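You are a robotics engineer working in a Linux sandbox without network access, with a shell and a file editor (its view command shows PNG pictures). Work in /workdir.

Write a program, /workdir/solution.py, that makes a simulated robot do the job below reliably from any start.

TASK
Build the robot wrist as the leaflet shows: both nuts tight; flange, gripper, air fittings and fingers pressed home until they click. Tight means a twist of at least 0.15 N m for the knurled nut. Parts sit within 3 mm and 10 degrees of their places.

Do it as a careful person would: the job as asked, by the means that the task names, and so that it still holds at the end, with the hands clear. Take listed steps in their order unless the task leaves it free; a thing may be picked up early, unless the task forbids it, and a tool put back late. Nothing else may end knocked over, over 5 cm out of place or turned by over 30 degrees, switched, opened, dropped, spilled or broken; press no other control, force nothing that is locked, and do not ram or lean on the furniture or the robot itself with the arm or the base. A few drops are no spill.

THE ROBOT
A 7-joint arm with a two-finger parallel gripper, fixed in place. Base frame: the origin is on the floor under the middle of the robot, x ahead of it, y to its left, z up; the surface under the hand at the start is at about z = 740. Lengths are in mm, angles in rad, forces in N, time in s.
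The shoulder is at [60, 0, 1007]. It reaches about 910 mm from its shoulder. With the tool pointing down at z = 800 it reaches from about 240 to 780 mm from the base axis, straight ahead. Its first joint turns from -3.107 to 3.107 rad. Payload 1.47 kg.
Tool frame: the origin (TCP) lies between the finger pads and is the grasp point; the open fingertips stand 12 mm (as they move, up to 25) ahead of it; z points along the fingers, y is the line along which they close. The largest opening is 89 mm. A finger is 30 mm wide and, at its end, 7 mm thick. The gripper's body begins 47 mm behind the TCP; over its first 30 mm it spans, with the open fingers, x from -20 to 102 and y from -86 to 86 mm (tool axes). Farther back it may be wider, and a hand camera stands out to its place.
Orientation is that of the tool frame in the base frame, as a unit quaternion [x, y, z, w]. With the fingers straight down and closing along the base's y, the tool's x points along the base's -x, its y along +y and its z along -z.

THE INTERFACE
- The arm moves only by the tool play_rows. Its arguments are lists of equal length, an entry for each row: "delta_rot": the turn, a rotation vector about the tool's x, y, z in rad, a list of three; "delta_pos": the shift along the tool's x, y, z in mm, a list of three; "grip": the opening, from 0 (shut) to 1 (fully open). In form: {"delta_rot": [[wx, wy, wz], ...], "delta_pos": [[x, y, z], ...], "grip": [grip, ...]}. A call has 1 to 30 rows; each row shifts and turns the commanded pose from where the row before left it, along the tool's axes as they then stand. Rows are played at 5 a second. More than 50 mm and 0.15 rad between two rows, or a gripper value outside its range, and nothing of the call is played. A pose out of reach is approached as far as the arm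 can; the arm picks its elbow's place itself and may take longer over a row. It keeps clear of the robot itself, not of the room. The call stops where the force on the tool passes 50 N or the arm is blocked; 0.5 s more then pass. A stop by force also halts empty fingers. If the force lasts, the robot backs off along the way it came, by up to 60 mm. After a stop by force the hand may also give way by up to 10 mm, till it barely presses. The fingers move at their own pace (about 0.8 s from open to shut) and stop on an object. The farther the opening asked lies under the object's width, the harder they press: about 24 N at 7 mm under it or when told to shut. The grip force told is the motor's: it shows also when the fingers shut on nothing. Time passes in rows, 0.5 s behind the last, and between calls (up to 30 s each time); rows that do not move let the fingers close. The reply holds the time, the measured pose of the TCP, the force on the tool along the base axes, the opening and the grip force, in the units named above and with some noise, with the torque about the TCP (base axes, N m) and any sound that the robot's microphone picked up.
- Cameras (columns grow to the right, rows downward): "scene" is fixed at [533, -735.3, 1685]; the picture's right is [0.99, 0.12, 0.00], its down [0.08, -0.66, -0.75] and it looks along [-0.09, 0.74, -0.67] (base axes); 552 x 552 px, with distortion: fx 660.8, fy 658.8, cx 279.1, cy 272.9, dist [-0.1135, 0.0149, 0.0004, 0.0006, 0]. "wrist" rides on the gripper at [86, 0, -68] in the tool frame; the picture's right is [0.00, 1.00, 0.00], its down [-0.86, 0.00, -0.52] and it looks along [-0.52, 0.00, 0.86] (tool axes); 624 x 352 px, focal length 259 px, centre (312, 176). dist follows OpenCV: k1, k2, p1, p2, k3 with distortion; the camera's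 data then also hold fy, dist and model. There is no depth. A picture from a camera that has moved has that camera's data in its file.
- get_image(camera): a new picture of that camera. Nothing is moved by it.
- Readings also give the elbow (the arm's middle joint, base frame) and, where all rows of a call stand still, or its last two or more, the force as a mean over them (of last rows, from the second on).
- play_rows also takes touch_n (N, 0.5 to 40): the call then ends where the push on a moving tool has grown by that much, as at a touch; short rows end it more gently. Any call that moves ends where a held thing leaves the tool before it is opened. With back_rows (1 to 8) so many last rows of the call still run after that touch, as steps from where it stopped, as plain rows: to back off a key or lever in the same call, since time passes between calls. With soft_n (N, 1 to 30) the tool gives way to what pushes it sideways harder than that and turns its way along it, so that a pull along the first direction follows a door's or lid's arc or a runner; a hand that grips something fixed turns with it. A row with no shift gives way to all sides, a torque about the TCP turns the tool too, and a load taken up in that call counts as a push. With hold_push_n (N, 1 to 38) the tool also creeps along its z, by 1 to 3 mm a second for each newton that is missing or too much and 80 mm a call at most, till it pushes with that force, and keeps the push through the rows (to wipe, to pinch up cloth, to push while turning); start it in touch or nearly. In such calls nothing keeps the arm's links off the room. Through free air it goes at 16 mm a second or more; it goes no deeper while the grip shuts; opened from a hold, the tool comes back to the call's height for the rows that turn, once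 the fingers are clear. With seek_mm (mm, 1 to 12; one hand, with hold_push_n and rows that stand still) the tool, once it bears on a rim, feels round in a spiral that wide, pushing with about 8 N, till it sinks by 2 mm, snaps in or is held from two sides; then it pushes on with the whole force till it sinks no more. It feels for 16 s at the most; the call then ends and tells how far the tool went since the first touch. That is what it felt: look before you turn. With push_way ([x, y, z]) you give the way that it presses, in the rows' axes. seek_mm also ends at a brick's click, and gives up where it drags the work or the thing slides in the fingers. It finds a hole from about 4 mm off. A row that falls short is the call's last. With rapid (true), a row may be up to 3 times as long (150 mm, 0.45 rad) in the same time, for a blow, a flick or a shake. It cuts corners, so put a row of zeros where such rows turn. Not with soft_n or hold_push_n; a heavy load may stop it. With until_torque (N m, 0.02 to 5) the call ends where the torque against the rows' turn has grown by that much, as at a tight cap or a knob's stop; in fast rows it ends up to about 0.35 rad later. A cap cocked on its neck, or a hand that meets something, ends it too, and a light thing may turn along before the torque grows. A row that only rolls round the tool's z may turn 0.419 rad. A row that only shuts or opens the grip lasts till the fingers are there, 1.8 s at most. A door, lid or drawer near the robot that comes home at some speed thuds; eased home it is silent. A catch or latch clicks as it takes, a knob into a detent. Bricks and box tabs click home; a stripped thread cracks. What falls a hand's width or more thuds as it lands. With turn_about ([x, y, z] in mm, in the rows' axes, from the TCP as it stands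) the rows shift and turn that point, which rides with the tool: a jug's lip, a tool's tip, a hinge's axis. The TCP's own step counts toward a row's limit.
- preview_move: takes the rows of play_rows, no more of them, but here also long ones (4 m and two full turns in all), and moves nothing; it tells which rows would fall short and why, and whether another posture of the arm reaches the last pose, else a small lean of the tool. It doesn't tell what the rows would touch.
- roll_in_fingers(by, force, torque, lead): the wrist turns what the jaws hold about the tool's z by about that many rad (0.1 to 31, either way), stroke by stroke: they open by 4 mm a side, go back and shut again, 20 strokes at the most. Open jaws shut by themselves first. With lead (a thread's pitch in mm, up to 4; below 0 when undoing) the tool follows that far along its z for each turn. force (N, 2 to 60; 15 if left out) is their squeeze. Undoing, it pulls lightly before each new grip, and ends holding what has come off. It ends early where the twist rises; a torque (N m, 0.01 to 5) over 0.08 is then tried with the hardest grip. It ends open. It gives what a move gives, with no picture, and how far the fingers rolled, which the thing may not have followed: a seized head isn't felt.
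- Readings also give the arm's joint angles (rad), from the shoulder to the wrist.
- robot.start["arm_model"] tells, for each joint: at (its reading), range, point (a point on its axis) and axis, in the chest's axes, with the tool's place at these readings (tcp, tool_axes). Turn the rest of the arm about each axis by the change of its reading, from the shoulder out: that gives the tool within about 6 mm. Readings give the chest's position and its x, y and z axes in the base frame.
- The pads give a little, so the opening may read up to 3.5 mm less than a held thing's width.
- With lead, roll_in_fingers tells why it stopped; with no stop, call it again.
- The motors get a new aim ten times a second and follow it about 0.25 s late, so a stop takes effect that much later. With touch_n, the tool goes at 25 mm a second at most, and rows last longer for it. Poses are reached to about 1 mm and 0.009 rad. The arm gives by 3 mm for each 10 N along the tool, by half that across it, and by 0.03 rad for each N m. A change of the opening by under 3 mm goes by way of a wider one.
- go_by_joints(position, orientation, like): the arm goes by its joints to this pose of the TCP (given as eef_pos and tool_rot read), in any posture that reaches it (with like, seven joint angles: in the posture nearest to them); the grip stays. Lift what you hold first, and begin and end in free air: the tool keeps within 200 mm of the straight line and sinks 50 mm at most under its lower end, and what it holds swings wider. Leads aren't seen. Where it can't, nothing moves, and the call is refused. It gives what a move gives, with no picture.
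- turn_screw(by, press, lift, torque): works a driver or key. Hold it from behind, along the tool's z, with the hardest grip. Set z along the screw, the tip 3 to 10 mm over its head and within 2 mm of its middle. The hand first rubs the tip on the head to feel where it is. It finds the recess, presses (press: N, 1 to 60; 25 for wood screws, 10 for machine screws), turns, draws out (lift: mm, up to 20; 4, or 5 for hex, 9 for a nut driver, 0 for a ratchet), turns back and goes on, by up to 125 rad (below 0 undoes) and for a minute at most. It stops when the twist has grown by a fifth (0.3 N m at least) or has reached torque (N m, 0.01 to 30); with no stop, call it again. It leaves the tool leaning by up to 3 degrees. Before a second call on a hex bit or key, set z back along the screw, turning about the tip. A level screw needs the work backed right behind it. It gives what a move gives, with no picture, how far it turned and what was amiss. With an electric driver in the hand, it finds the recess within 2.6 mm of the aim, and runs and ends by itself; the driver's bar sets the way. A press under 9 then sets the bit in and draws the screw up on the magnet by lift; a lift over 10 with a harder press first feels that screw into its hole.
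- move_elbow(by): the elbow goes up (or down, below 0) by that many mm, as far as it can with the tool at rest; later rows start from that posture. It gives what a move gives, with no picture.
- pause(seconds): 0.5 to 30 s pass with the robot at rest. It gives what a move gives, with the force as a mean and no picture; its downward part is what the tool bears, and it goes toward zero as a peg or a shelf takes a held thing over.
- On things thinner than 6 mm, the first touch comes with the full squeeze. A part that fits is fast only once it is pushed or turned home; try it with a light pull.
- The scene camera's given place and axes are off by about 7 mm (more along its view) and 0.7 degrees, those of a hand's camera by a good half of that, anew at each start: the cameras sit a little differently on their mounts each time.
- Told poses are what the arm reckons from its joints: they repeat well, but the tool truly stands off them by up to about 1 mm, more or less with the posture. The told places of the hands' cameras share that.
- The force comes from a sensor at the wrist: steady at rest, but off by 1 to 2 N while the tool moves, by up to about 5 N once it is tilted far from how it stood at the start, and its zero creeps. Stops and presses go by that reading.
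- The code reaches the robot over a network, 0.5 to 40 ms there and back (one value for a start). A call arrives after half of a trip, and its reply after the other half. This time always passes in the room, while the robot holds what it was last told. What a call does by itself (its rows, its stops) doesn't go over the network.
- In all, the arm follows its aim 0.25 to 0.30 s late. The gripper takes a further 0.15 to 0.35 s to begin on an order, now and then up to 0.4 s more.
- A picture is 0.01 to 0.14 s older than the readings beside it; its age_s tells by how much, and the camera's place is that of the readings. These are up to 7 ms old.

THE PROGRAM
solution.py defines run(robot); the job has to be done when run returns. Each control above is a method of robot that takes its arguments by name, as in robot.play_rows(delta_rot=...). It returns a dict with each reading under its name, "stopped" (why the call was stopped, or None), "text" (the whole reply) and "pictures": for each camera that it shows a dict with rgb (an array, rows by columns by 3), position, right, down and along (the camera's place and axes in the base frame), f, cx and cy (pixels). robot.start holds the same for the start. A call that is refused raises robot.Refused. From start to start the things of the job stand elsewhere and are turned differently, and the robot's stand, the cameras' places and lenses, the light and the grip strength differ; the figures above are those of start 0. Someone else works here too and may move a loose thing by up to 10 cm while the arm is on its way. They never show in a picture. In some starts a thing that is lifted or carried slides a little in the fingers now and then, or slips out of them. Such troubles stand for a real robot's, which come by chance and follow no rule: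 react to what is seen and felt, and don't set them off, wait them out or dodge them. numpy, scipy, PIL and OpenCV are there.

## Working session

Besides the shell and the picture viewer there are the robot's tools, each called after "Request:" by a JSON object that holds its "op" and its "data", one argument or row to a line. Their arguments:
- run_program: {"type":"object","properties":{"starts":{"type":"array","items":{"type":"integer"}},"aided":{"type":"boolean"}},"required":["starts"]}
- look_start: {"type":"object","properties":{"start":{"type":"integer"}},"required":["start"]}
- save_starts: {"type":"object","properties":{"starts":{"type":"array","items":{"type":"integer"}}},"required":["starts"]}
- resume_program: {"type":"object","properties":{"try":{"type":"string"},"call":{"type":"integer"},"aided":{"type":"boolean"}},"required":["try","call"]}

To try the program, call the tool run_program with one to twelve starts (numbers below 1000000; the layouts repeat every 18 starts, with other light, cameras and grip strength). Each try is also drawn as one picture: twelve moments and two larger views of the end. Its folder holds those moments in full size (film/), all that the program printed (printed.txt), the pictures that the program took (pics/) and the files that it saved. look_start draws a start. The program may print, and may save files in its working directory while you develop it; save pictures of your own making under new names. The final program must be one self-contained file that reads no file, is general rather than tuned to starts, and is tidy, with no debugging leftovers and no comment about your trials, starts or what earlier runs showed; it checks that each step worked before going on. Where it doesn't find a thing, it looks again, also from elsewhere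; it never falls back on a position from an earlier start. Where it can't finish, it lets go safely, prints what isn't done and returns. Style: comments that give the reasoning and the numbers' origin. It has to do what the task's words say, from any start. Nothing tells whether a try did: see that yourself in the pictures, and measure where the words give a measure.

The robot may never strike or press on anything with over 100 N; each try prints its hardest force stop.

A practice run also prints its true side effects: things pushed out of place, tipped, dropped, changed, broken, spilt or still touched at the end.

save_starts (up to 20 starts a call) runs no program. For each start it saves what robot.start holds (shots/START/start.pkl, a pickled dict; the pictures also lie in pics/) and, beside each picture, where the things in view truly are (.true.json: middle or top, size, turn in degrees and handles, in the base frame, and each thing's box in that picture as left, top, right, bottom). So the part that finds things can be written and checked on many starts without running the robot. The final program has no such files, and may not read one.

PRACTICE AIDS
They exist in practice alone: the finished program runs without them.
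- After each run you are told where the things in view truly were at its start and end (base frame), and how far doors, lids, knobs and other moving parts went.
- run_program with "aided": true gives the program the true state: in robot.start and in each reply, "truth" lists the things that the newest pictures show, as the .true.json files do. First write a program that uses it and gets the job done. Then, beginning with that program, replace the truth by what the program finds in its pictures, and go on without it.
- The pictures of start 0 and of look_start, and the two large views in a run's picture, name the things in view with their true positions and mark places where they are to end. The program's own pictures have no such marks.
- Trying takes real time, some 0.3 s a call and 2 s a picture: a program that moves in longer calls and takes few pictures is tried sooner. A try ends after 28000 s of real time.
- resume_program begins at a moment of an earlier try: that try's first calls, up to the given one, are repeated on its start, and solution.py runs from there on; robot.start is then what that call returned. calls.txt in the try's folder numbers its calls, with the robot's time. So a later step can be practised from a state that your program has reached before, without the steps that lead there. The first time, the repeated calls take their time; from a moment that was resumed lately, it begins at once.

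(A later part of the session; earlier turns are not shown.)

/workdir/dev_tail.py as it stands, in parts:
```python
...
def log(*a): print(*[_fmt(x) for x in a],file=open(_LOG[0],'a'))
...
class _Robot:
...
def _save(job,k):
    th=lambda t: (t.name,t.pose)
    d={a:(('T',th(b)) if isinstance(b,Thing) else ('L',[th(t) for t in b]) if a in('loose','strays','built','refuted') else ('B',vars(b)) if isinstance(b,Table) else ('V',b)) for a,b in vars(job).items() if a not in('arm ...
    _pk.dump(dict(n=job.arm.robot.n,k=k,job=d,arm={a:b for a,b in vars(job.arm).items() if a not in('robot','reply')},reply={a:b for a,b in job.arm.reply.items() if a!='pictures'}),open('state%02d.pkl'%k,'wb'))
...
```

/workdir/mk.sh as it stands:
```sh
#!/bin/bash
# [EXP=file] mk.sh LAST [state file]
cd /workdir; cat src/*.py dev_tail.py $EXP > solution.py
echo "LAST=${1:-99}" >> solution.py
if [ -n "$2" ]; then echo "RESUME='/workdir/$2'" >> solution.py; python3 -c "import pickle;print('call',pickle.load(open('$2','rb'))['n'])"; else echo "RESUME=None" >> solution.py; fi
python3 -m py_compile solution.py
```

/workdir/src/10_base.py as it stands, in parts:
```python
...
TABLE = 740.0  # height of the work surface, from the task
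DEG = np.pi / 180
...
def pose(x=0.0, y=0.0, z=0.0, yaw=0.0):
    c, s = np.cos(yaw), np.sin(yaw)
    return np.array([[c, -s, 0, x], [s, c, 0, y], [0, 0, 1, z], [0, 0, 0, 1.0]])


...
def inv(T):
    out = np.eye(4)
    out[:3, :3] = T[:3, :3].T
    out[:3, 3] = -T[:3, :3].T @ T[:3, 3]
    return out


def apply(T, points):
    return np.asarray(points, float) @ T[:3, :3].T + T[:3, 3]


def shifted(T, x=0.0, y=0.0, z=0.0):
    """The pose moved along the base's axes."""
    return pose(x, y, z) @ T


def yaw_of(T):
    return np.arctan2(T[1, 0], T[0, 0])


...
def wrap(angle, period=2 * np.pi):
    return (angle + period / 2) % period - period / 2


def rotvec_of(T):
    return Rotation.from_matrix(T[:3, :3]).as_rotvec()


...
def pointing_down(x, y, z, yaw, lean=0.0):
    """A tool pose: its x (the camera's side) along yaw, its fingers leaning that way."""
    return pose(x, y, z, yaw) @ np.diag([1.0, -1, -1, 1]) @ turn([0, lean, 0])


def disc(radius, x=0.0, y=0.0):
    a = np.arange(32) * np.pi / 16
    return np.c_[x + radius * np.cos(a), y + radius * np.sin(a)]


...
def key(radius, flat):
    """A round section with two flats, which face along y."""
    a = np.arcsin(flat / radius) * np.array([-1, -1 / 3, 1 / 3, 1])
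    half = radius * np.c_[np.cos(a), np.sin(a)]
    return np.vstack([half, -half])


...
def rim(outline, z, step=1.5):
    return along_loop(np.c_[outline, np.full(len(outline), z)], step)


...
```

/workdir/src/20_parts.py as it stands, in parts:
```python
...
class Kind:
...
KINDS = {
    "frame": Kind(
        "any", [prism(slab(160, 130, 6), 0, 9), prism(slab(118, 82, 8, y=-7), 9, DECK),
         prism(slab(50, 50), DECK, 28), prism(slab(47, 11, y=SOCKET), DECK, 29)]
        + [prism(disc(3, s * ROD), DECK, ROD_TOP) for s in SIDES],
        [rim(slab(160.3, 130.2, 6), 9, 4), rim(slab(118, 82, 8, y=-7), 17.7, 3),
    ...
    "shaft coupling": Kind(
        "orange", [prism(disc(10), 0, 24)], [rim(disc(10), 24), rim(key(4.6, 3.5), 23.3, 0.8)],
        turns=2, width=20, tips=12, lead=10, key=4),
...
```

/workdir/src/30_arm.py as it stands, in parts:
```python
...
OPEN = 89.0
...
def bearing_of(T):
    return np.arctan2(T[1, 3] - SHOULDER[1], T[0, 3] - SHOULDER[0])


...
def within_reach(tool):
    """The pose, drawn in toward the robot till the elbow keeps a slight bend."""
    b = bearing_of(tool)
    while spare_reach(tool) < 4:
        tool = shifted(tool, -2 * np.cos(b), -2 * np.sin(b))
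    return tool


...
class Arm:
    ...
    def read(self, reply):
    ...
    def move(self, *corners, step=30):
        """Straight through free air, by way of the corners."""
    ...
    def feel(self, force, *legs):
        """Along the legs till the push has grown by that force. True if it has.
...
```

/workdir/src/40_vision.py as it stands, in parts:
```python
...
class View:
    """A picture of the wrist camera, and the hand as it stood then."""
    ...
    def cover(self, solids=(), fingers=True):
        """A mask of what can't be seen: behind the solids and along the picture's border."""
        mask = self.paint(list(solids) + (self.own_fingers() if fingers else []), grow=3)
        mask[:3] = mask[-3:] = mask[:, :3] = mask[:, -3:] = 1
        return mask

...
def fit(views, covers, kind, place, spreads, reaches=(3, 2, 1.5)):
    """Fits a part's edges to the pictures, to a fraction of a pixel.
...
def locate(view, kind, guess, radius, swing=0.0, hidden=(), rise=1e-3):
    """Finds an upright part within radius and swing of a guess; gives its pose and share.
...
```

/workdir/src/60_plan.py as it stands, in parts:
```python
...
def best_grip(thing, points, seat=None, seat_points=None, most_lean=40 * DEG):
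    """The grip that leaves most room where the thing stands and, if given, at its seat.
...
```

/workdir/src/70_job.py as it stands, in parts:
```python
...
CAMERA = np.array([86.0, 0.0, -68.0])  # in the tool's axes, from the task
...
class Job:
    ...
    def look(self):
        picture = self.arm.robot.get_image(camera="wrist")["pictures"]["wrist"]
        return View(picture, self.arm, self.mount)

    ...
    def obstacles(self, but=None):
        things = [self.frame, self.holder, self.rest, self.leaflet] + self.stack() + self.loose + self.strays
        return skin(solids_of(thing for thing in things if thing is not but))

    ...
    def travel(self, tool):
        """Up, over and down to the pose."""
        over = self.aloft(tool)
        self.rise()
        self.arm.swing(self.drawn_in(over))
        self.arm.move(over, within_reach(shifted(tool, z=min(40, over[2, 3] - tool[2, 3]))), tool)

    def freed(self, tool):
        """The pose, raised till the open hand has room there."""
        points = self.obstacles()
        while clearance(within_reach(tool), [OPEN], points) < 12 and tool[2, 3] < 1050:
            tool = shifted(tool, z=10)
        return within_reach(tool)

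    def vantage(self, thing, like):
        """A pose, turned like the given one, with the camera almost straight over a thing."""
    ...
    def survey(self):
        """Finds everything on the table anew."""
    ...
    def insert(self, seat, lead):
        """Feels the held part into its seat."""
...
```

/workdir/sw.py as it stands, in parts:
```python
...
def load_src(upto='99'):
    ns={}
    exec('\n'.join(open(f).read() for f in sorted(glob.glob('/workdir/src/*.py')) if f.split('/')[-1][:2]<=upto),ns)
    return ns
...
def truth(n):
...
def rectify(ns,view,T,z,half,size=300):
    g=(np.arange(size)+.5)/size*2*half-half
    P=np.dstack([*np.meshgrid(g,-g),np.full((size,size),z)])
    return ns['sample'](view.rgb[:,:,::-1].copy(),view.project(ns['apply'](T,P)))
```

View /workdir/tmp/a.png

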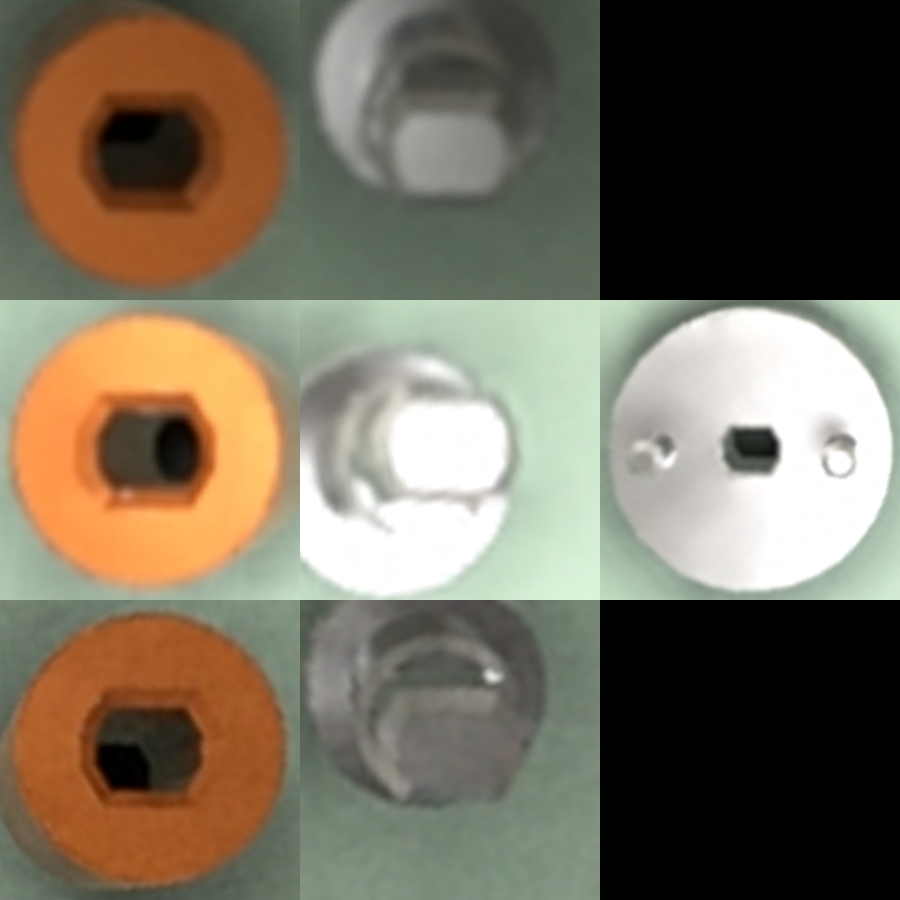

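```bash
cd /workdir && mkdir -p old/src2 && cp src/*.py dev_tail.py old/src2/ && python3 - <<'E'
import re
p='src/20_parts.py'; s=open(p).read()
s=s.replace('''[rim(disc(10), 24), rim(key(4.6, 3.5), 23.3, 0.8)],''','''
        [rim(disc(10), 24), rim(key(5.25, 4.2), 24, 1), rim(key(4.2, 3.2), 23, 0.8)],''').replace('24)], \n','24)],\n')
open(p,'w').write(s)
E
cat > tmp/x.py <<'E'
def run(robot):
    job=Job(_Robot(robot)); job.survey(); _save(job,0); arm=job.arm; data=[]
    def snap(tag,t):
        v=job.look(); v2=dict(rgb=v.rgb,f=v.focal,cx=v.centre[0],cy=v.centre[1],position=v.told[:3,3],right=v.told[:3,0],down=v.told[:3,1],along=v.told[:3,2])
        data.append(dict(tag=tag,name=t.name,pose=t.pose,pic=v2,tool=arm.tool.copy(),opening=arm.opening,truth=[x for x in arm.robot.last_truth if x['name']==t.name],mount=job.mount))
    for name in ('stepper motor','shaft coupling','output shaft','tool flange'):
        try:
            t=[t for t in job.loose if t.name==name][0]; pts=job.obstacles(but=t)
            g=best_grip(t,pts); like=t.pose@g; arm.grip=OPEN
            v=job.vantage(t,like); job.travel(v); snap('main',t)
            if name=='stepper motor':
                for a in (45,225):
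                    tool=pointing_down(0,0,0,bearing_of(t.pose),31*DEG); tool[:3,3]=apply(t.pose@pose(yaw=a*DEG),[65,0,170])-apply(tool,CAMERA)
                    job.travel(job.freed(tool)); snap('side',t)
            elif name!='tool flange':
                for dx,dy in ((15,35),(15,-35)):
                    arm.move(job.freed(shifted(v,*(pose(yaw=yaw_of(v))[:2,:2]@[dx,dy])))); snap('side',t)
                arm.move(job.freed(shifted(v,z=-30))); snap('near',t)
        except Trouble as e: log('T',e)
    _pk.dump(data,open('data.pkl','wb'))
    for k,roll in enumerate((0,70,-100)):
        top=within_reach(pointing_down(*job.frame.pose[:2,3],TABLE+200,bearing_of(job.frame.pose)-roll*DEG))
        job.travel(shifted(top,-30,20)); arm.move(top,shifted(top,z=-15)); out=[(arm.tool-arm.aim)[:3,3]]
        for z in (-20,-25,-35,-45):
            arm.feel(4,(shifted(top,z=z),1.5)); out.append((arm.tool-arm.aim)[:3,3])
        log('track',*out,rotvec_of(arm.tool@inv(arm.aim))/DEG)
        e=arm.tool-arm.aim; arm.feel(4,(shifted(top,-e[0,3],-e[1,3],-50),1.5)); log('   comp',(arm.tool-shifted(top,z=-50))[:3,3])
    b=bearing_of(job.table.front)
    for r in (380,560):
        P=[pointing_down(60+r*np.cos(b+a),r*np.sin(b+a),TABLE+170,b+a-roll) for a,roll in ((-.6,1.2),(0,0),(.6,-1.2))]
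        job.travel(P[0]); log('elbow',np.array(arm.reply['elbow']),np.array(arm.reply['joint angles']),arm.reply['t'])
        arm.move(*P[1:],step=24); log('     ',np.array(arm.reply['elbow']),np.array(arm.reply['joint angles']),arm.reply['t'])
E
EXP=tmp/x.py ./mk.sh 0
```

```text
(no output)
```

Request:
{"op": "run_program", "data": {
  "starts": [1,2,3,4,5,6,7,8],
  "aided": true
}}

```text
start 1: the program ran to its end; ended at 213 s after 124 calls; force stops 0; side effects: none; picture: runs/020_start1/film.png
truly, at the start (base frame, mm): wrist frame middle [479.0, 206.0, 796.0], turned -24.0 degrees; stepper motor middle [158.0, 526.0, 765.0], turned -141.0 degrees; driver board middle [371.0, 465.0, 765.0], turned -47.0 degrees; long spacer middle [332.0, 257.0, 759.0], turned 153.0 degrees; short spacer middle [124.0, 465.0, 752.0], turned -93.0 degrees; long spacer middle [195.0, 333.0, 759.0], turned 177.0 degrees; short spacer middle [247.0, 272.0, 752.0], turned -60.0 degrees; motor plate middle [655.0, 79.0, 755.0], turned -36.0 degrees; bearing plate middle [702.0, 144.0, 756.0], turned -36.0 degrees; shaft coupling middle [301.0, 195.0, 752.0], turned 121.0 degrees; output shaft middle [200.0, 408.0, 759.0], turned 24.0 degrees; ball bearing middle [416.0, 423.0, 763.0], turned -47.0 degrees; knurled nut middle [736.0, 32.0, 747.0], turned -48.0 degrees; knurled nut middle [490.0, -11.0, 747.0], turned 34.0 degrees; tool flange middle [736.0, -176.0, 749.0], turned 34.0 degrees; gripper body middle [500.0, 567.0, 755.0], turned -109.0 degrees
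truly, at the end (base frame, mm): wrist frame middle [479.0, 206.0, 796.0], turned -24.0 degrees; stepper motor middle [158.0, 526.0, 765.0], turned -141.0 degrees; driver board middle [371.0, 465.0, 765.0], turned -47.0 degrees; long spacer middle [332.0, 257.0, 759.0], turned 153.0 degrees; short spacer middle [124.0, 465.0, 752.0], turned -93.0 degrees; long spacer middle [195.0, 333.0, 759.0], turned 177.0 degrees; short spacer middle [247.0, 272.0, 752.0], turned -60.0 degrees; motor plate middle [655.0, 79.0, 755.0], turned -36.0 degrees; bearing plate middle [702.0, 144.0, 756.0], turned -36.0 degrees; shaft coupling middle [301.0, 195.0, 752.0], turned 121.0 degrees; output shaft middle [200.0, 408.0, 759.0], turned 24.0 degrees; ball bearing middle [416.0, 423.0, 763.0], turned -47.0 degrees; knurled nut middle [736.0, 32.0, 747.0], turned -48.0 degrees; knurled nut middle [490.0, -11.0, 747.0], turned 34.0 degrees; tool flange middle [736.0, -176.0, 749.0], turned 34.0 degrees; gripper body middle [500.0, 567.0, 755.0], turned -109.0 degrees

start 2: the program ran to its end; ended at 222 s after 124 calls; force stops 0; side effects: none; picture: runs/020_start2/film.png
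truly, at the start (base frame, mm): wrist frame middle [506.0, 338.0, 796.0], turned 39.0 degrees; stepper motor middle [240.0, 227.0, 766.0], turned 163.0 degrees; driver board middle [407.0, 514.0, 765.0], turned -56.0 degrees; long spacer middle [156.0, 323.0, 759.0], turned -30.0 degrees; short spacer middle [292.0, 388.0, 752.0], turned -84.0 degrees; long spacer middle [189.0, 288.0, 759.0], turned -163.0 degrees; short spacer middle [244.0, 447.0, 752.0], turned 56.0 degrees; motor plate middle [637.0, 59.0, 755.0], turned -46.0 degrees; bearing plate middle [694.0, 115.0, 756.0], turned -46.0 degrees; shaft coupling middle [405.0, 265.0, 752.0], turned 156.0 degrees; output shaft middle [108.0, 424.0, 759.0], turned 151.0 degrees; ball bearing middle [445.0, 464.0, 763.0], turned -56.0 degrees; knurled nut middle [513.0, 168.0, 747.0], turned 18.0 degrees; knurled nut middle [828.0, 148.0, 747.0], turned -160.0 degrees; tool flange middle [402.0, 181.0, 749.0], turned -126.0 degrees; gripper body middle [161.0, 465.0, 755.0], turned 130.0 degrees
truly, at the end (base frame, mm): wrist frame middle [506.0, 338.0, 796.0], turned 39.0 degrees; stepper motor middle [240.0, 227.0, 766.0], turned 163.0 degrees; driver board middle [407.0, 514.0, 765.0], turned -56.0 degrees; long spacer middle [156.0, 323.0, 759.0], turned -30.0 degrees; short spacer middle [292.0, 388.0, 752.0], turned -84.0 degrees; long spacer middle [189.0, 288.0, 759.0], turned -163.0 degrees; short spacer middle [244.0, 447.0, 752.0], turned 56.0 degrees; motor plate middle [637.0, 59.0, 755.0], turned -46.0 degrees; bearing plate middle [694.0, 115.0, 756.0], turned -46.0 degrees; shaft coupling middle [405.0, 265.0, 752.0], turned 156.0 degrees; output shaft middle [108.0, 424.0, 759.0], turned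 151.0 degrees; ball bearing middle [445.0, 464.0, 763.0], turned -56.0 degrees; knurled nut middle [513.0, 168.0, 747.0], turned 18.0 degrees; knurled nut middle [828.0, 148.0, 747.0], turned -160.0 degrees; tool flange middle [402.0, 181.0, 749.0], turned -126.0 degrees; gripper body middle [161.0, 465.0, 755.0], turned 130.0 degrees

start 3: the program ran to its end; ended at 216 s after 125 calls; force stops 0; side effects: none; picture: runs/020_start3/film.png
truly, at the start (base frame, mm): wrist frame middle [655.0, 222.0, 796.0], turned -122.0 degrees; stepper motor middle [193.0, 472.0, 765.0], turned -112.0 degrees; driver board middle [473.0, 432.0, 765.0], turned -55.0 degrees; long spacer middle [548.0, 618.0, 759.0], turned 5.0 degrees; short spacer middle [445.0, 184.0, 752.0], turned -153.0 degrees; long spacer middle [293.0, 359.0, 759.0], turned -121.0 degrees; short spacer middle [318.0, 517.0, 752.0], turned 60.0 degrees; motor plate middle [737.0, 59.0, 755.0], turned -65.0 degrees; bearing plate middle [810.0, 93.0, 756.0], turned -65.0 degrees; shaft coupling middle [418.0, 211.0, 752.0], turned -146.0 degrees; output shaft middle [616.0, 417.0, 759.0], turned 108.0 degrees; ball bearing middle [512.0, 383.0, 763.0], turned -55.0 degrees; knurled nut middle [839.0, -43.0, 747.0], turned 161.0 degrees; knurled nut middle [732.0, -48.0, 747.0], turned -161.0 degrees; tool flange middle [627.0, -37.0, 749.0], turned 18.0 degrees; gripper body middle [448.0, 254.0, 755.0], turned -42.0 degrees
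truly, at the end (base frame, mm): wrist frame middle [655.0, 222.0, 796.0], turned -122.0 degrees; stepper motor middle [193.0, 472.0, 765.0], turned -112.0 degrees; driver board middle [473.0, 432.0, 765.0], turned -55.0 degrees; long spacer middle [548.0, 618.0, 759.0], turned 5.0 degrees; short spacer middle [445.0, 184.0, 752.0], turned -153.0 degrees; long spacer middle [293.0, 359.0, 759.0], turned -121.0 degrees; short spacer middle [318.0, 517.0, 752.0], turned 60.0 degrees; motor plate middle [737.0, 59.0, 755.0], turned -65.0 degrees; bearing plate middle [810.0, 93.0, 756.0], turned -65.0 degrees; shaft coupling middle [418.0, 211.0, 752.0], turned -146.0 degrees; output shaft middle [616.0, 417.0, 759.0], turned 108.0 degrees; ball bearing middle [512.0, 383.0, 763.0], turned -55.0 degrees; knurled nut middle [839.0, -43.0, 747.0], turned 161.0 degrees; knurled nut middle [732.0, -48.0, 747.0], turned -161.0 degrees; tool flange middle [627.0, -37.0, 749.0], turned 18.0 degrees; gripper body middle [448.0, 254.0, 755.0], turned -42.0 degrees

start 4: the program ran to its end; ended at 216 s after 124 calls; force stops 0; side effects: none; picture: runs/020_start4/film.png
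truly, at the start (base frame, mm): wrist frame middle [472.0, 436.0, 796.0], turned -29.0 degrees; stepper motor middle [157.0, 575.0, 765.0], turned 114.0 degrees; driver board middle [315.0, 622.0, 765.0], turned -39.0 degrees; long spacer middle [263.0, 313.0, 759.0], turned 168.0 degrees; short spacer middle [366.0, 278.0, 752.0], turned -83.0 degrees; long spacer middle [418.0, 628.0, 759.0], turned 113.0 degrees; short spacer middle [189.0, 701.0, 752.0], turned 154.0 degrees; motor plate middle [565.0, 224.0, 755.0], turned -50.0 degrees; bearing plate middle [627.0, 274.0, 756.0], turned -50.0 degrees; shaft coupling middle [478.0, 168.0, 752.0], turned -135.0 degrees; output shaft middle [84.0, 753.0, 759.0], turned 151.0 degrees; ball bearing middle [365.0, 586.0, 763.0], turned -39.0 degrees; knurled nut middle [433.0, 287.0, 747.0], turned 165.0 degrees; knurled nut middle [696.0, 63.0, 747.0], turned -82.0 degrees; tool flange middle [550.0, 112.0, 749.0], turned 85.0 degrees; gripper body middle [297.0, 377.0, 755.0], turned -124.0 degrees
truly, at the end (base frame, mm): wrist frame middle [472.0, 436.0, 796.0], turned -29.0 degrees; stepper motor middle [157.0, 575.0, 765.0], turned 114.0 degrees; driver board middle [315.0, 622.0, 765.0], turned -39.0 degrees; long spacer middle [263.0, 313.0, 759.0], turned 168.0 degrees; short spacer middle [366.0, 278.0, 752.0], turned -83.0 degrees; long spacer middle [418.0, 628.0, 759.0], turned 113.0 degrees; short spacer middle [189.0, 701.0, 752.0], turned 154.0 degrees; motor plate middle [565.0, 224.0, 755.0], turned -50.0 degrees; bearing plate middle [627.0, 274.0, 756.0], turned -50.0 degrees; shaft coupling middle [478.0, 168.0, 752.0], turned -135.0 degrees; output shaft middle [84.0, 753.0, 759.0],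 turned 151.0 degrees; ball bearing middle [365.0, 586.0, 763.0], turned -39.0 degrees; knurled nut middle [433.0, 287.0, 747.0], turned 165.0 degrees; knurled nut middle [696.0, 63.0, 747.0], turned -82.0 degrees; tool flange middle [550.0, 112.0, 749.0], turned 85.0 degrees; gripper body middle [297.0, 377.0, 755.0], turned -124.0 degrees

start 5: the program ran to its end; ended at 209 s after 125 calls; force stops 0; side effects: none; picture: runs/020_start5/film.png
truly, at the start (base frame, mm): wrist frame middle [360.0, 236.0, 796.0], turned 0.0 degrees; stepper motor middle [186.0, 302.0, 765.0], turned 149.0 degrees; driver board middle [315.0, 535.0, 765.0], turned -46.0 degrees; long spacer middle [194.0, 400.0, 759.0], turned 146.0 degrees; short spacer middle [220.0, 653.0, 752.0], turned 17.0 degrees; long spacer middle [175.0, 484.0, 759.0], turned 31.0 degrees; short spacer middle [270.0, 339.0, 752.0], turned -74.0 degrees; motor plate middle [657.0, 141.0, 755.0], turned -45.0 degrees; bearing plate middle [714.0, 197.0, 756.0], turned -45.0 degrees; shaft coupling middle [498.0, 412.0, 752.0], turned -142.0 degrees; output shaft middle [409.0, 612.0, 759.0], turned 120.0 degrees; ball bearing middle [361.0, 493.0, 763.0], turned -46.0 degrees; knurled nut middle [771.0, 75.0, 747.0], turned -125.0 degrees; knurled nut middle [510.0, 37.0, 747.0], turned 60.0 degrees; tool flange middle [439.0, 118.0, 749.0], turned -43.0 degrees; gripper body middle [88.0, 423.0, 755.0], turned 126.0 degrees
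truly, at the end (base frame, mm): wrist frame middle [360.0, 236.0, 796.0], turned 0.0 degrees; stepper motor middle [186.0, 302.0, 765.0], turned 149.0 degrees; driver board middle [315.0, 535.0, 765.0], turned -46.0 degrees; long spacer middle [194.0, 400.0, 759.0], turned 146.0 degrees; short spacer middle [220.0, 653.0, 752.0], turned 17.0 degrees; long spacer middle [175.0, 484.0, 759.0], turned 31.0 degrees; short spacer middle [270.0, 339.0, 752.0], turned -74.0 degrees; motor plate middle [657.0, 141.0, 755.0], turned -45.0 degrees; bearing plate middle [714.0, 197.0, 756.0], turned -45.0 degrees; shaft coupling middle [498.0, 412.0, 752.0], turned -142.0 degrees; output shaft middle [409.0, 612.0, 759.0], turned 120.0 degrees; ball bearing middle [361.0, 493.0, 763.0], turned -46.0 degrees; knurled nut middle [771.0, 75.0, 747.0], turned -125.0 degrees; tool flange middle [439.0, 118.0, 749.0], turned -43.0 degrees; gripper body middle [88.0, 423.0, 755.0], turned 126.0 degrees; gripper finger middle [39.0, 573.0, 761.0], turned -150.0 degrees

start 6: the program ran to its end; ended at 217 s after 124 calls; force stops 0; side effects: none; picture: runs/020_start6/film.png
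truly, at the start (base frame, mm): wrist frame middle [521.0, 388.0, 796.0], turned -44.0 degrees; stepper motor middle [415.0, 505.0, 765.0], turned 89.0 degrees; driver board middle [288.0, 677.0, 765.0], turned -43.0 degrees; long spacer middle [322.0, 275.0, 759.0], turned -54.0 degrees; short spacer middle [408.0, 626.0, 752.0], turned 40.0 degrees; long spacer middle [341.0, 447.0, 759.0], turned 139.0 degrees; short spacer middle [250.0, 410.0, 752.0], turned -146.0 degrees; motor plate middle [616.0, 212.0, 755.0], turned -32.0 degrees; bearing plate middle [659.0, 280.0, 756.0], turned -32.0 degrees; shaft coupling middle [351.0, 564.0, 752.0], turned 125.0 degrees; output shaft middle [543.0, 521.0, 759.0], turned 144.0 degrees; ball bearing middle [336.0, 637.0, 763.0], turned -43.0 degrees; knurled nut middle [449.0, 289.0, 747.0], turned -33.0 degrees; knurled nut middle [697.0, 152.0, 747.0], turned -71.0 degrees; tool flange middle [384.0, 263.0, 749.0], turned 130.0 degrees; gripper body middle [180.0, 533.0, 755.0], turned -128.0 degrees
truly, at the end (base frame, mm): wrist frame middle [521.0, 388.0, 796.0], turned -44.0 degrees; stepper motor middle [415.0, 505.0, 765.0], turned 89.0 degrees; driver board middle [288.0, 677.0, 765.0], turned -43.0 degrees; long spacer middle [322.0, 275.0, 759.0], turned -54.0 degrees; short spacer middle [408.0, 626.0, 752.0], turned 40.0 degrees; long spacer middle [341.0, 447.0, 759.0], turned 139.0 degrees; short spacer middle [250.0, 410.0, 752.0], turned -146.0 degrees; motor plate middle [616.0, 212.0, 755.0], turned -32.0 degrees; bearing plate middle [659.0, 280.0, 756.0], turned -32.0 degrees; shaft coupling middle [351.0, 564.0, 752.0], turned 125.0 degrees; output shaft middle [543.0, 521.0, 759.0],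 turned 144.0 degrees; ball bearing middle [336.0, 637.0, 763.0], turned -43.0 degrees; knurled nut middle [449.0, 289.0, 747.0], turned -33.0 degrees; knurled nut middle [697.0, 152.0, 747.0], turned -71.0 degrees; tool flange middle [384.0, 263.0, 749.0], turned 130.0 degrees; gripper body middle [180.0, 533.0, 755.0], turned -128.0 degrees

start 7: the program ran to its end; ended at 222 s after 124 calls; force stops 0; side effects: none; picture: runs/020_start7/film.png
truly, at the start (base frame, mm): wrist frame middle [531.0, 464.0, 796.0], turned -55.0 degrees; stepper motor middle [327.0, 317.0, 765.0], turned 43.0 degrees; driver board middle [338.0, 654.0, 765.0], turned -48.0 degrees; long spacer middle [175.0, 638.0, 759.0], turned 157.0 degrees; short spacer middle [197.0, 488.0, 752.0], turned 66.0 degrees; long spacer middle [274.0, 448.0, 759.0], turned -105.0 degrees; short spacer middle [175.0, 771.0, 752.0], turned 176.0 degrees; motor plate middle [547.0, 257.0, 755.0], turned -53.0 degrees; bearing plate middle [611.0, 306.0, 756.0], turned -53.0 degrees; shaft coupling middle [306.0, 399.0, 752.0], turned 48.0 degrees; output shaft middle [259.0, 513.0, 759.0], turned -132.0 degrees; ball bearing middle [382.0, 610.0, 763.0], turned -48.0 degrees; knurled nut middle [413.0, 279.0, 747.0], turned 137.0 degrees; knurled nut middle [581.0, 162.0, 747.0], turned 55.0 degrees; tool flange middle [493.0, 182.0, 749.0], turned 85.0 degrees; gripper body middle [127.0, 566.0, 755.0], turned -27.0 degrees
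truly, at the end (base frame, mm): wrist frame middle [531.0, 464.0, 796.0], turned -55.0 degrees; stepper motor middle [327.0, 317.0, 765.0], turned 43.0 degrees; driver board middle [338.0, 654.0, 765.0], turned -48.0 degrees; long spacer middle [175.0, 638.0, 759.0], turned 157.0 degrees; short spacer middle [197.0, 488.0, 752.0], turned 66.0 degrees; long spacer middle [274.0, 448.0, 759.0], turned -105.0 degrees; short spacer middle [175.0, 771.0, 752.0], turned 176.0 degrees; motor plate middle [547.0, 257.0, 755.0], turned -53.0 degrees; bearing plate middle [611.0, 306.0, 756.0], turned -53.0 degrees; shaft coupling middle [306.0, 399.0, 752.0], turned 48.0 degrees; output shaft middle [259.0, 513.0, 759.0], turned -132.0 degrees; ball bearing middle [382.0, 610.0, 763.0], turned -48.0 degrees; knurled nut middle [413.0, 279.0, 747.0], turned 137.0 degrees; knurled nut middle [581.0, 162.0, 747.0], turned 55.0 degrees; tool flange middle [493.0, 182.0, 749.0], turned 85.0 degrees; gripper body middle [127.0, 566.0, 755.0], turned -27.0 degrees

start 8: the program ran to its end; ended at 208 s after 124 calls; force stops 0; side effects: none; picture: runs/020_start8/film.png
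truly, at the start (base frame, mm): wrist frame middle [524.0, 314.0, 796.0], turned 36.0 degrees; stepper motor middle [254.0, 318.0, 765.0], turned 139.0 degrees; driver board middle [471.0, 550.0, 765.0], turned -57.0 degrees; long spacer middle [492.0, 176.0, 759.0], turned -14.0 degrees; short spacer middle [320.0, 331.0, 752.0], turned 72.0 degrees; long spacer middle [313.0, 525.0, 759.0], turned 104.0 degrees; short spacer middle [598.0, 457.0, 752.0], turned -173.0 degrees; motor plate middle [698.0, 178.0, 755.0], turned -66.0 degrees; bearing plate middle [771.0, 210.0, 756.0], turned -66.0 degrees; shaft coupling middle [666.0, 55.0, 752.0], turned -93.0 degrees; output shaft middle [368.0, 204.0, 759.0], turned 6.0 degrees; ball bearing middle [508.0, 500.0, 763.0], turned -57.0 degrees; knurled nut middle [527.0, 141.0, 747.0], turned 126.0 degrees; knurled nut middle [497.0, 95.0, 747.0], turned 17.0 degrees; tool flange middle [382.0, 270.0, 749.0], turned -23.0 degrees; gripper body middle [192.0, 385.0, 755.0], turned 100.0 degrees
truly, at the end (base frame, mm): wrist frame middle [524.0, 314.0, 796.0], turned 36.0 degrees; stepper motor middle [254.0, 318.0, 765.0], turned 139.0 degrees; driver board middle [471.0, 550.0, 765.0], turned -57.0 degrees; long spacer middle [492.0, 176.0, 759.0], turned -14.0 degrees; short spacer middle [320.0, 331.0, 752.0], turned 72.0 degrees; long spacer middle [313.0, 525.0, 759.0], turned 104.0 degrees; short spacer middle [598.0, 457.0, 752.0], turned -173.0 degrees; motor plate middle [698.0, 178.0, 755.0], turned -66.0 degrees; bearing plate middle [771.0, 210.0, 756.0], turned -66.0 degrees; shaft coupling middle [666.0, 55.0, 752.0], turned -93.0 degrees; output shaft middle [368.0, 204.0, 759.0], turned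 6.0 degrees; knurled nut middle [527.0, 141.0, 747.0], turned 126.0 degrees; knurled nut middle [497.0, 95.0, 747.0], turned 17.0 degrees; tool flange middle [382.0, 270.0, 749.0], turned -23.0 degrees; gripper body middle [192.0, 385.0, 755.0], turned 100.0 degrees; gripper finger middle [277.0, 492.0, 761.0], turned 21.0 degrees
```

```bash
cd /workdir; for n in 1 2 3 4; do grep -E "track|comp|elbow|^     |STOCK|^T " runs/020_start$n/log.txt | cut -c1-190; done; grep -h STOCK runs/020_start[5-8]/log.txt
```

```text
STOCK missing [] strays [] least 0.43 cpu 27
track [0.75 0.07 0.4 ] [0.55 0.07 0.2 ] [ 0.25 -0.03  0.9 ] [0.15 0.07 0.5 ] [0.45 0.17 1.  ] [-0.11 -0.03 -0.  ]
   comp [ 0.05 -0.13  1.7 ]
track [-0.15  0.47  0.1 ] [0.65 0.57 1.  ] [ 0.55 -0.03  0.5 ] [0.35 0.17 1.2 ] [0.35 0.07 1.3 ] [-0.04 -0.11  0.18]
   comp [-0.45  0.27  1.  ]
track [ 0.25 -0.63 -0.2 ] [ 0.35 -0.53  0.8 ] [ 0.45 -0.23  0.1 ] [ 0.05 -0.03  0.8 ] [0.35 0.17 1.4 ] [ 0.26 -0.    0.01]
   comp [ 0.15 -0.43  1.1 ]
elbow [  46.1    3.  1304. ] [-0.26 -0.23 -0.01  2.45  0.    0.92  1.2 ] 190.30
      [  35.9   -2.  1304.1] [ 0.67 -0.24  0.25  2.46  0.08  0.92 -1.27] 198.10
elbow [ 205.   -39.1 1264. ] [-0.25  0.35 -0.02  1.75  0.01  1.04  1.2 ] 205.10
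      [ 210.    77.8 1252. ] [ 0.26  0.47  0.8   1.75 -0.37  1.09 -0.96] 212.60
STOCK missing [] strays [] least 0.47 cpu 27
T the arm fell short of its aim
track [ 0.45 -0.12  0.  ] [ 0.15 -0.02  0.6 ] [-0.05 -0.22  0.6 ] [-0.25  0.48  0.5 ] [ 0.45 -0.32  1.  ] [0.11 0.04 0.06]
   comp [-0.25 -0.22  0.9 ]
track [ 0.25 -0.12  0.2 ] [0.55 0.08 0.6 ] [ 0.15 -0.32  0.6 ] [ 0.15 -0.12  0.5 ] [ 0.05 -0.22  1.  ] [0.14 0.08 0.12]
   comp [ 0.05 -0.22  1.  ]
track [ 0.25  0.18 -0.2 ] [0.15 0.18 0.6 ] [0.15 0.08 0.5 ] [0.25 0.28 0.6 ] [0.15 0.08 1.3 ] [-0.04 -0.11 -0.06]
   comp [0.55 0.18 0.8 ]
elbow [  45.     1.  1303.9] [-0.12 -0.23 -0.02  2.45 -0.01  0.91  1.2 ] 199.60
      [  37.    -4.  1303.9] [ 0.79 -0.24  0.26  2.45  0.07  0.92 -1.26] 207.30
elbow [ 208.   -20.9 1263.9] [-0.13  0.35 -0.02  1.75  0.01  1.04  1.19] 214.30
      [ 199.2   96.  1252.1] [ 0.38  0.47  0.8   1.75 -0.38  1.09 -0.95] 222.00
STOCK missing [] strays [] least 0.52 cpu 27
track [ 0.4  -0.39 -0.2 ] [ 0.3  -0.09  0.  ] [ 0.2  -0.09  0.  ] [0.2  0.01 0.5 ] [0.3  0.01 0.6 ] [-0.13  0.09  0.03]
   comp [0.2  0.41 0.7 ]
track [ 0.4  -0.29  0.  ] [-0.7   0.01  0.5 ] [-0.1  -0.29  0.8 ] [0.   0.01 0.1 ] [-0.5   0.11  0.5 ] [-0.05 -0.1  -0.02]
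   comp [ 0.3  -0.09  0.8 ]
track [ 0.4  -0.19  0.  ] [0.5  0.11 0.  ] [ 0.4  -0.19  0.1 ] [0.   0.11 0.3 ] [-0.1   0.21  0.5 ] [0.21 0.14 0.19]
   comp [-0.2   0.01  1.1 ]
elbow [  46.     3.  1304.1] [-0.26 -0.23 -0.01  2.45  0.    0.92  1.2 ] 192.70
      [  35.9   -2.  1304. ] [ 0.67 -0.24  0.26  2.46  0.07  0.92 -1.26] 200.50
elbow [ 204.9  -38.1 1264.1] [-0.24  0.35 -0.03  1.75  0.01  1.04  1.19] 208.70
      [ 210.    79.1 1252. ] [ 0.26  0.47  0.8   1.74 -0.37  1.09 -0.95] 216.50
STOCK missing [] strays [] least 0.34 cpu 27
track [ 0.08 -0.35  0.4 ] [ 0.08 -0.15  0.4 ] [0.38 0.15 0.5 ] [-0.02  0.15  0.5 ] [0.18 0.25 0.4 ] [-0.05  0.11 -0.07]
   comp [-0.92 -0.45  0.6 ]
track [0.08 0.25 0.  ] [-0.02  0.45 -0.2 ] [0.18 0.35 0.7 ] [0.08 0.15 0.7 ] [-0.12  0.45  0.9 ] [-0.    0.   -0.17]
   comp [-0.02 -0.25  1.3 ]
track [-0.42  0.05  0.1 ] [-0.02  0.35  0.4 ] [ 0.08  0.55 -0.2 ] [-0.32  0.25  0.3 ] [-0.22  0.35  0.2 ] [0.14 0.08 0.12]
   comp [-0.12  0.15  1.1 ]
elbow [  45.    -2.9 1304.1] [ 0.27 -0.23  0.02  2.46  0.01  0.91  1.19] 193.30
      [  37.   -12.9 1303. ] [ 1.16 -0.24  0.32  2.45  0.09  0.92 -1.28] 201.20
elbow [ 203.9   44.  1264. ] [ 0.31  0.35 -0.03  1.75  0.01  1.04  1.2 ] 208.10
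      [ 146.   145.1 1252. ] [ 0.81  0.46  0.79  1.75 -0.37  1.09 -0.96] 216.00
STOCK missing [] strays [] least 0.54 cpu 27
STOCK missing [] strays [] least 0.30 cpu 27
STOCK missing [] strays [] least 0.34 cpu 28
STOCK missing [] strays [] least 0.40 cpu 28
```

```bash
cd /workdir && cat > tmp/k.py <<'E'
import sys; sys.path.insert(0,'.')
from sw import *
ns=load_src(); ns['log']=lambda *a:0; globals().update(ns)
def data(n):
    D=pickle.load(open(f'runs/020_start{n}/data.pkl','rb'))
    for d in D:
        d['view']=View(d['pic'],types.SimpleNamespace(tool=d['tool'],opening=d['opening']),d['mount'])
        t=[t for t in truth(n) if t['name']==d['name']][0]; d['T']=pose(*t['centre'][:2],740,t['yaw']*DEG)
    return D
if __name__=='__main__':
    rows=[]
    for n in range(1,9):
        row=[]
        for d in data(n):
            z,half={'shaft coupling':(24,12),'output shaft':(38,12),'tool flange':(10,22),'stepper motor':(12,45)}[d['name']]
            row.append(rectify(ns,d['view'],d['T'],z,half,140))
        row+=[row[0]*0]*(12-len(row)); rows.append(np.hstack(row))
    cv2.imwrite('tmp/a.png',np.vstack(rows))
E
python3 tmp/k.py
```

```text
(no output)
```

View /workdir/tmp/a.png

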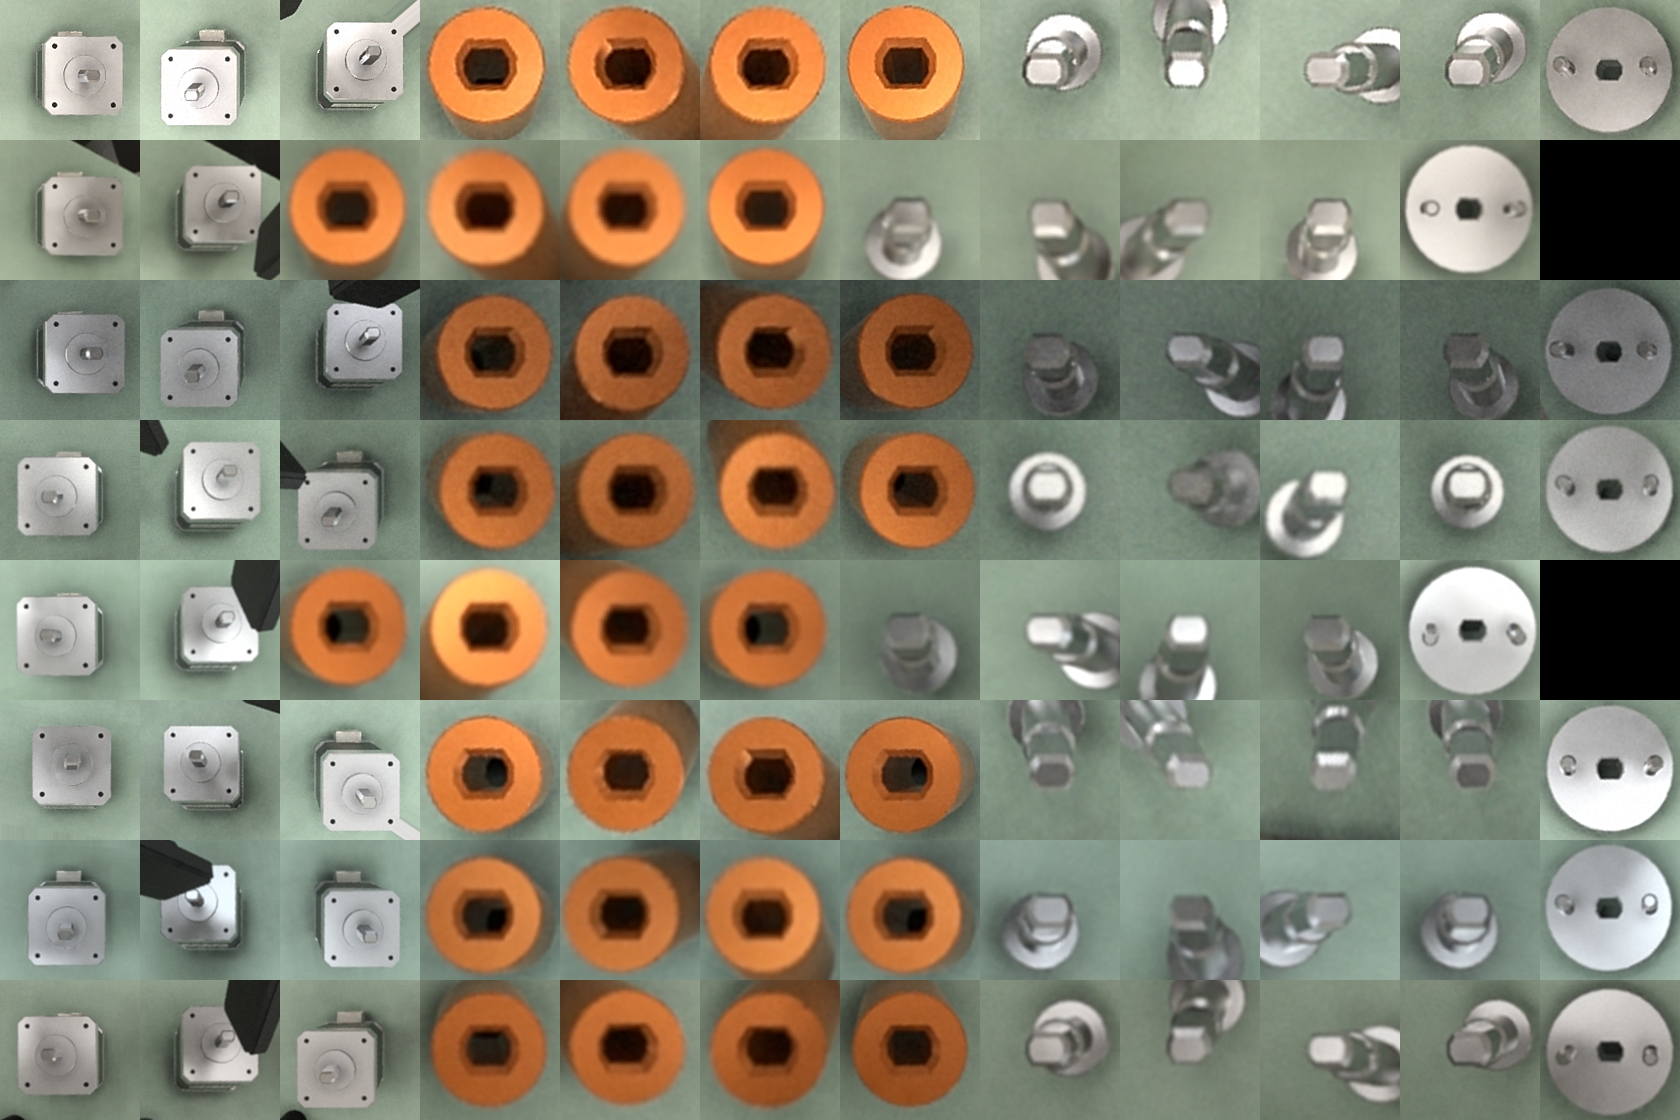

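```bash
cd /workdir && cat > tmp/k2.py <<'E'
import sys; sys.path.insert(0,'.'); sys.path.insert(0,'tmp')
from k import *
np.set_printoptions(precision=1,suppress=True,linewidth=200)
ALL={n:data(n) for n in range(1,9)}
def test(name,kind,multi=True):
    out=[[],[],[],[]]
    for n,D in ALL.items():
        ds=[d for d in D if d['name']==name and d['tag']!='near']; T=ds[0]['T']; vs=[d['view'] for d in ds]
        for y0 in (0,.7):
            F,s=locate(vs[0],kind,ds[0]['pose']@pose(yaw=y0),9,np.pi/2); out[0].append(wrap(yaw_of(F)-yaw_of(T),np.pi)/DEG); out[2].append(s*100)
            x,s=fit(vs,[v.cover() for v in vs],kind,lambda x:F@pose(x[0],x[1],0,x[2]),(3,3,.3),(2,1.5,1.5,1.5)); out[1].append(wrap(yaw_of(F)+x[2]-yaw_of(T),np.pi)/DEG); out[3].append(s*100)
    for o in out: print(np.array(o))
if __name__=='__main__':
    for name in ('shaft coupling','output shaft','tool flange'): print(name); test(name,KINDS[name])
E
python3 tmp/k2.py
```

```text
shaft coupling
[ 4.9  3.9  1.9  0.9  2.1  2.  -0.3  0.2  0.9 -0.7 -1.3 -2.1  0.3 -0.   0.6 -0.6]
[ 3.5  2.9  4.7  4.5  2.1  2.1  0.   0.1  2.9  2.1 -1.2 -1.1  0.7  0.6  1.6 -0.4]
[97. 99. 87. 91. 92. 90. 83. 84. 78. 80. 86. 86. 88. 84. 84. 83.]
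[92.3 92.3 79.  80.  81.7 82.3 76.7 76.3 77.7 77.7 86.  86.3 81.3 80.3 74.  72. ]
output shaft
[-0.7 -1.2 -2.6 -0.2  1.9  1.3 -1.6 -3.8 -1.7 -3.2 -2.1 -4.4  1.1  1.9 -2.8 -2.8]
[-1.8 -1.9 -5.9 -4.3  1.6  1.8 -4.2 -3.9 -1.4 -3.6 -0.1 -0.2  1.7  1.7 -3.2 -3.1]
[79.  79.  87.1 83.9 80.6 80.6 74.2 75.8 87.1 85.5 87.1 82.3 88.7 88.7 77.4 79. ]
[73.7 72.6 67.2 66.7 76.3 76.9 69.9 71.  71.5 71.5 83.3 83.3 87.1 85.5 64.  62.9]
tool flange
[ 0.   0.  -0.5 -0.5 -0.  -0.   0.2  0.2  0.4  0.4 -0.  -0.   0.2 -0.1 -0.  -0. ]
[ 0.   0.  -0.5 -0.5 -0.  -0.   0.2  0.2  0.4  0.4 -0.  -0.   0.3  0.3 -0.  -0.1]
[100.  100.   91.8  92.7  98.2  97.3  92.7  91.8  96.4  96.4  99.1  99.1  94.5  89.1  90.9  88.2]
[100.  100.   91.8  91.8  98.2  99.1  90.9  90.   96.4  95.5  99.1  99.1  94.5  95.5  91.8  90.9]
```

```bash
cd /workdir && cat > tmp/k3.py <<'E'
import sys; sys.path.insert(0,'.'); sys.path.insert(0,'tmp')
from k2 import *
def t2(name,rims,reaches):
    K=KINDS[name]; kind=Kind('any',K.solids,rims,turns=2); e=[];sh=[];p=[]
    for n,D in ALL.items():
        for d in [d for d in D if d['name']==name and d['tag']=='main']:
            v=d['view']
            for y0 in (0,.7):
                F,s=locate(v,kind,d['pose']@pose(yaw=y0),9,np.pi/2)
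                x,s=fit([v],[v.cover()],kind,lambda x:F@pose(x[0],x[1],0,x[2]),(3,3,.3),reaches); e.append(wrap(yaw_of(F)+x[2]-yaw_of(d['T']),np.pi)/DEG); sh.append(s)
    print(np.array(e),'rms %.1f share %.2f'%(np.sqrt(np.mean(np.square(e))),np.mean(sh)))
for r in ((1.5,)*4,(1,)*4):
  t2('shaft coupling',[rim(disc(10), 24), rim(key(5.25, 4.2), 24, 1), rim(key(4.2, 3.2), 23, 0.8)],r)
  t2('shaft coupling',[rim(disc(10), 24), rim(key(5.25, 4.2), 24, .6)],r)
  t2('shaft coupling',[rim(disc(10), 24), rim(key(4.2, 3.2), 23, 0.6)],r)
  for k in ([rim(key(4.05, 3), 37.3, 0.8)],[rim(key(4.05, 3), 37.3, 0.5)],[rim(key(3.7, 2.7), 37.7, 0.5)],[rim(key(4.05, 3), 37.3, 0.8),rim(key(3.3,2.3),38,.8)]):
    t2('output shaft',[rim(disc(8), 14.3)]+k,r)
E
python3 tmp/k3.py
```

```text
[ 5.8  4.9  1.9  2.   2.1  1.7  0.2 -0.1 -0.5 -0.6 -1.6 -2.1  0.   0.  -0.2 -1. ] rms 2.3 share 0.86
[ 3.4  2.8  1.1  0.9  0.8  0.7 -0.2 -0.  -0.  -0.1 -0.6 -0.8 -0.6 -0.6 -0.4 -0.5] rms 1.2 share 0.98
[  7.1   6.3  -7.   -7.8   8.1   8.2 -15.1   1.   -6.9 -11.1  -9.9 -10.1  24.1  18.   -3.9  -3.5] rms 10.8 share 0.80
[-0.5 -0.4  0.6  1.1  1.9  1.8 -5.2 -6.8 -1.8 -2.2 -2.8 -3.8  1.1  1.3 -2.5 -2.6] rms 2.8 share 0.83
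[-1.1 -1.2  1.4  1.2  1.2  1.1 -2.  -2.4 -2.6 -3.  -4.4 -2.9  0.9  0.9 -2.5 -2.6] rms 2.2 share 0.82
[ 2.9  5.5  0.8  0.3  0.3  0.2 21.5  2.6  1.3  1.2 -0.8 -0.6  0.9  1.1 -2.6 -2.6] rms 5.8 share 0.78
[-0.9 -0.6 -3.9 -4.7  1.2  1.1 -3.3 -3.5 -1.  -1.1 -2.5 -2.6  1.   1.4 -2.6 -2.2] rms 2.4 share 0.79
[ 6.6  5.9  1.7  1.7  2.1  2.2 -0.3 -0.5 -1.1 -1.1 -2.2 -2.2 -0.7 -0.4 -2.8 -3.3] rms 2.8 share 0.88
[ 4.2  3.3  1.   0.8  0.9  0.9 -0.1 -0.  -0.5 -0.3 -0.7 -0.7 -0.5 -0.6 -0.4 -0.7] rms 1.5 share 0.99
[  8.8   8.8  -9.9 -10.8   9.1   9.4 -10.8  -2.6  -7.2  -6.7  -8.2  -9.2  24.1  17.6  -4.9  -4.2] rms 10.7 share 0.84
[-0.3 -0.4  0.4  0.8  0.8  0.8 -2.7 -5.3 -0.5 -1.6 -2.9 -3.8 -1.9 -0.9 -2.6 -2.6] rms 2.3 share 0.86
[-1.4 -1.4  1.5  1.4  0.5  0.4 -0.4 -0.8 -1.1 -1.  -1.5 -0.5 -2.9 -2.3 -2.5 -2.7] rms 1.6 share 0.86
[ 3.   4.6  0.7  0.6  0.5  0.4 21.4  3.1  1.5  1.6 -0.5 -0.6  0.6  0.8 -2.6 -2.9] rms 5.7 share 0.80
[-0.5 -0.5 -4.  -4.8 -0.   0.7 -2.3 -2.  -0.8 -0.2 -0.8 -1.6 -1.9 -1.4 -2.7 -2.5] rms 2.1 share 0.82
```

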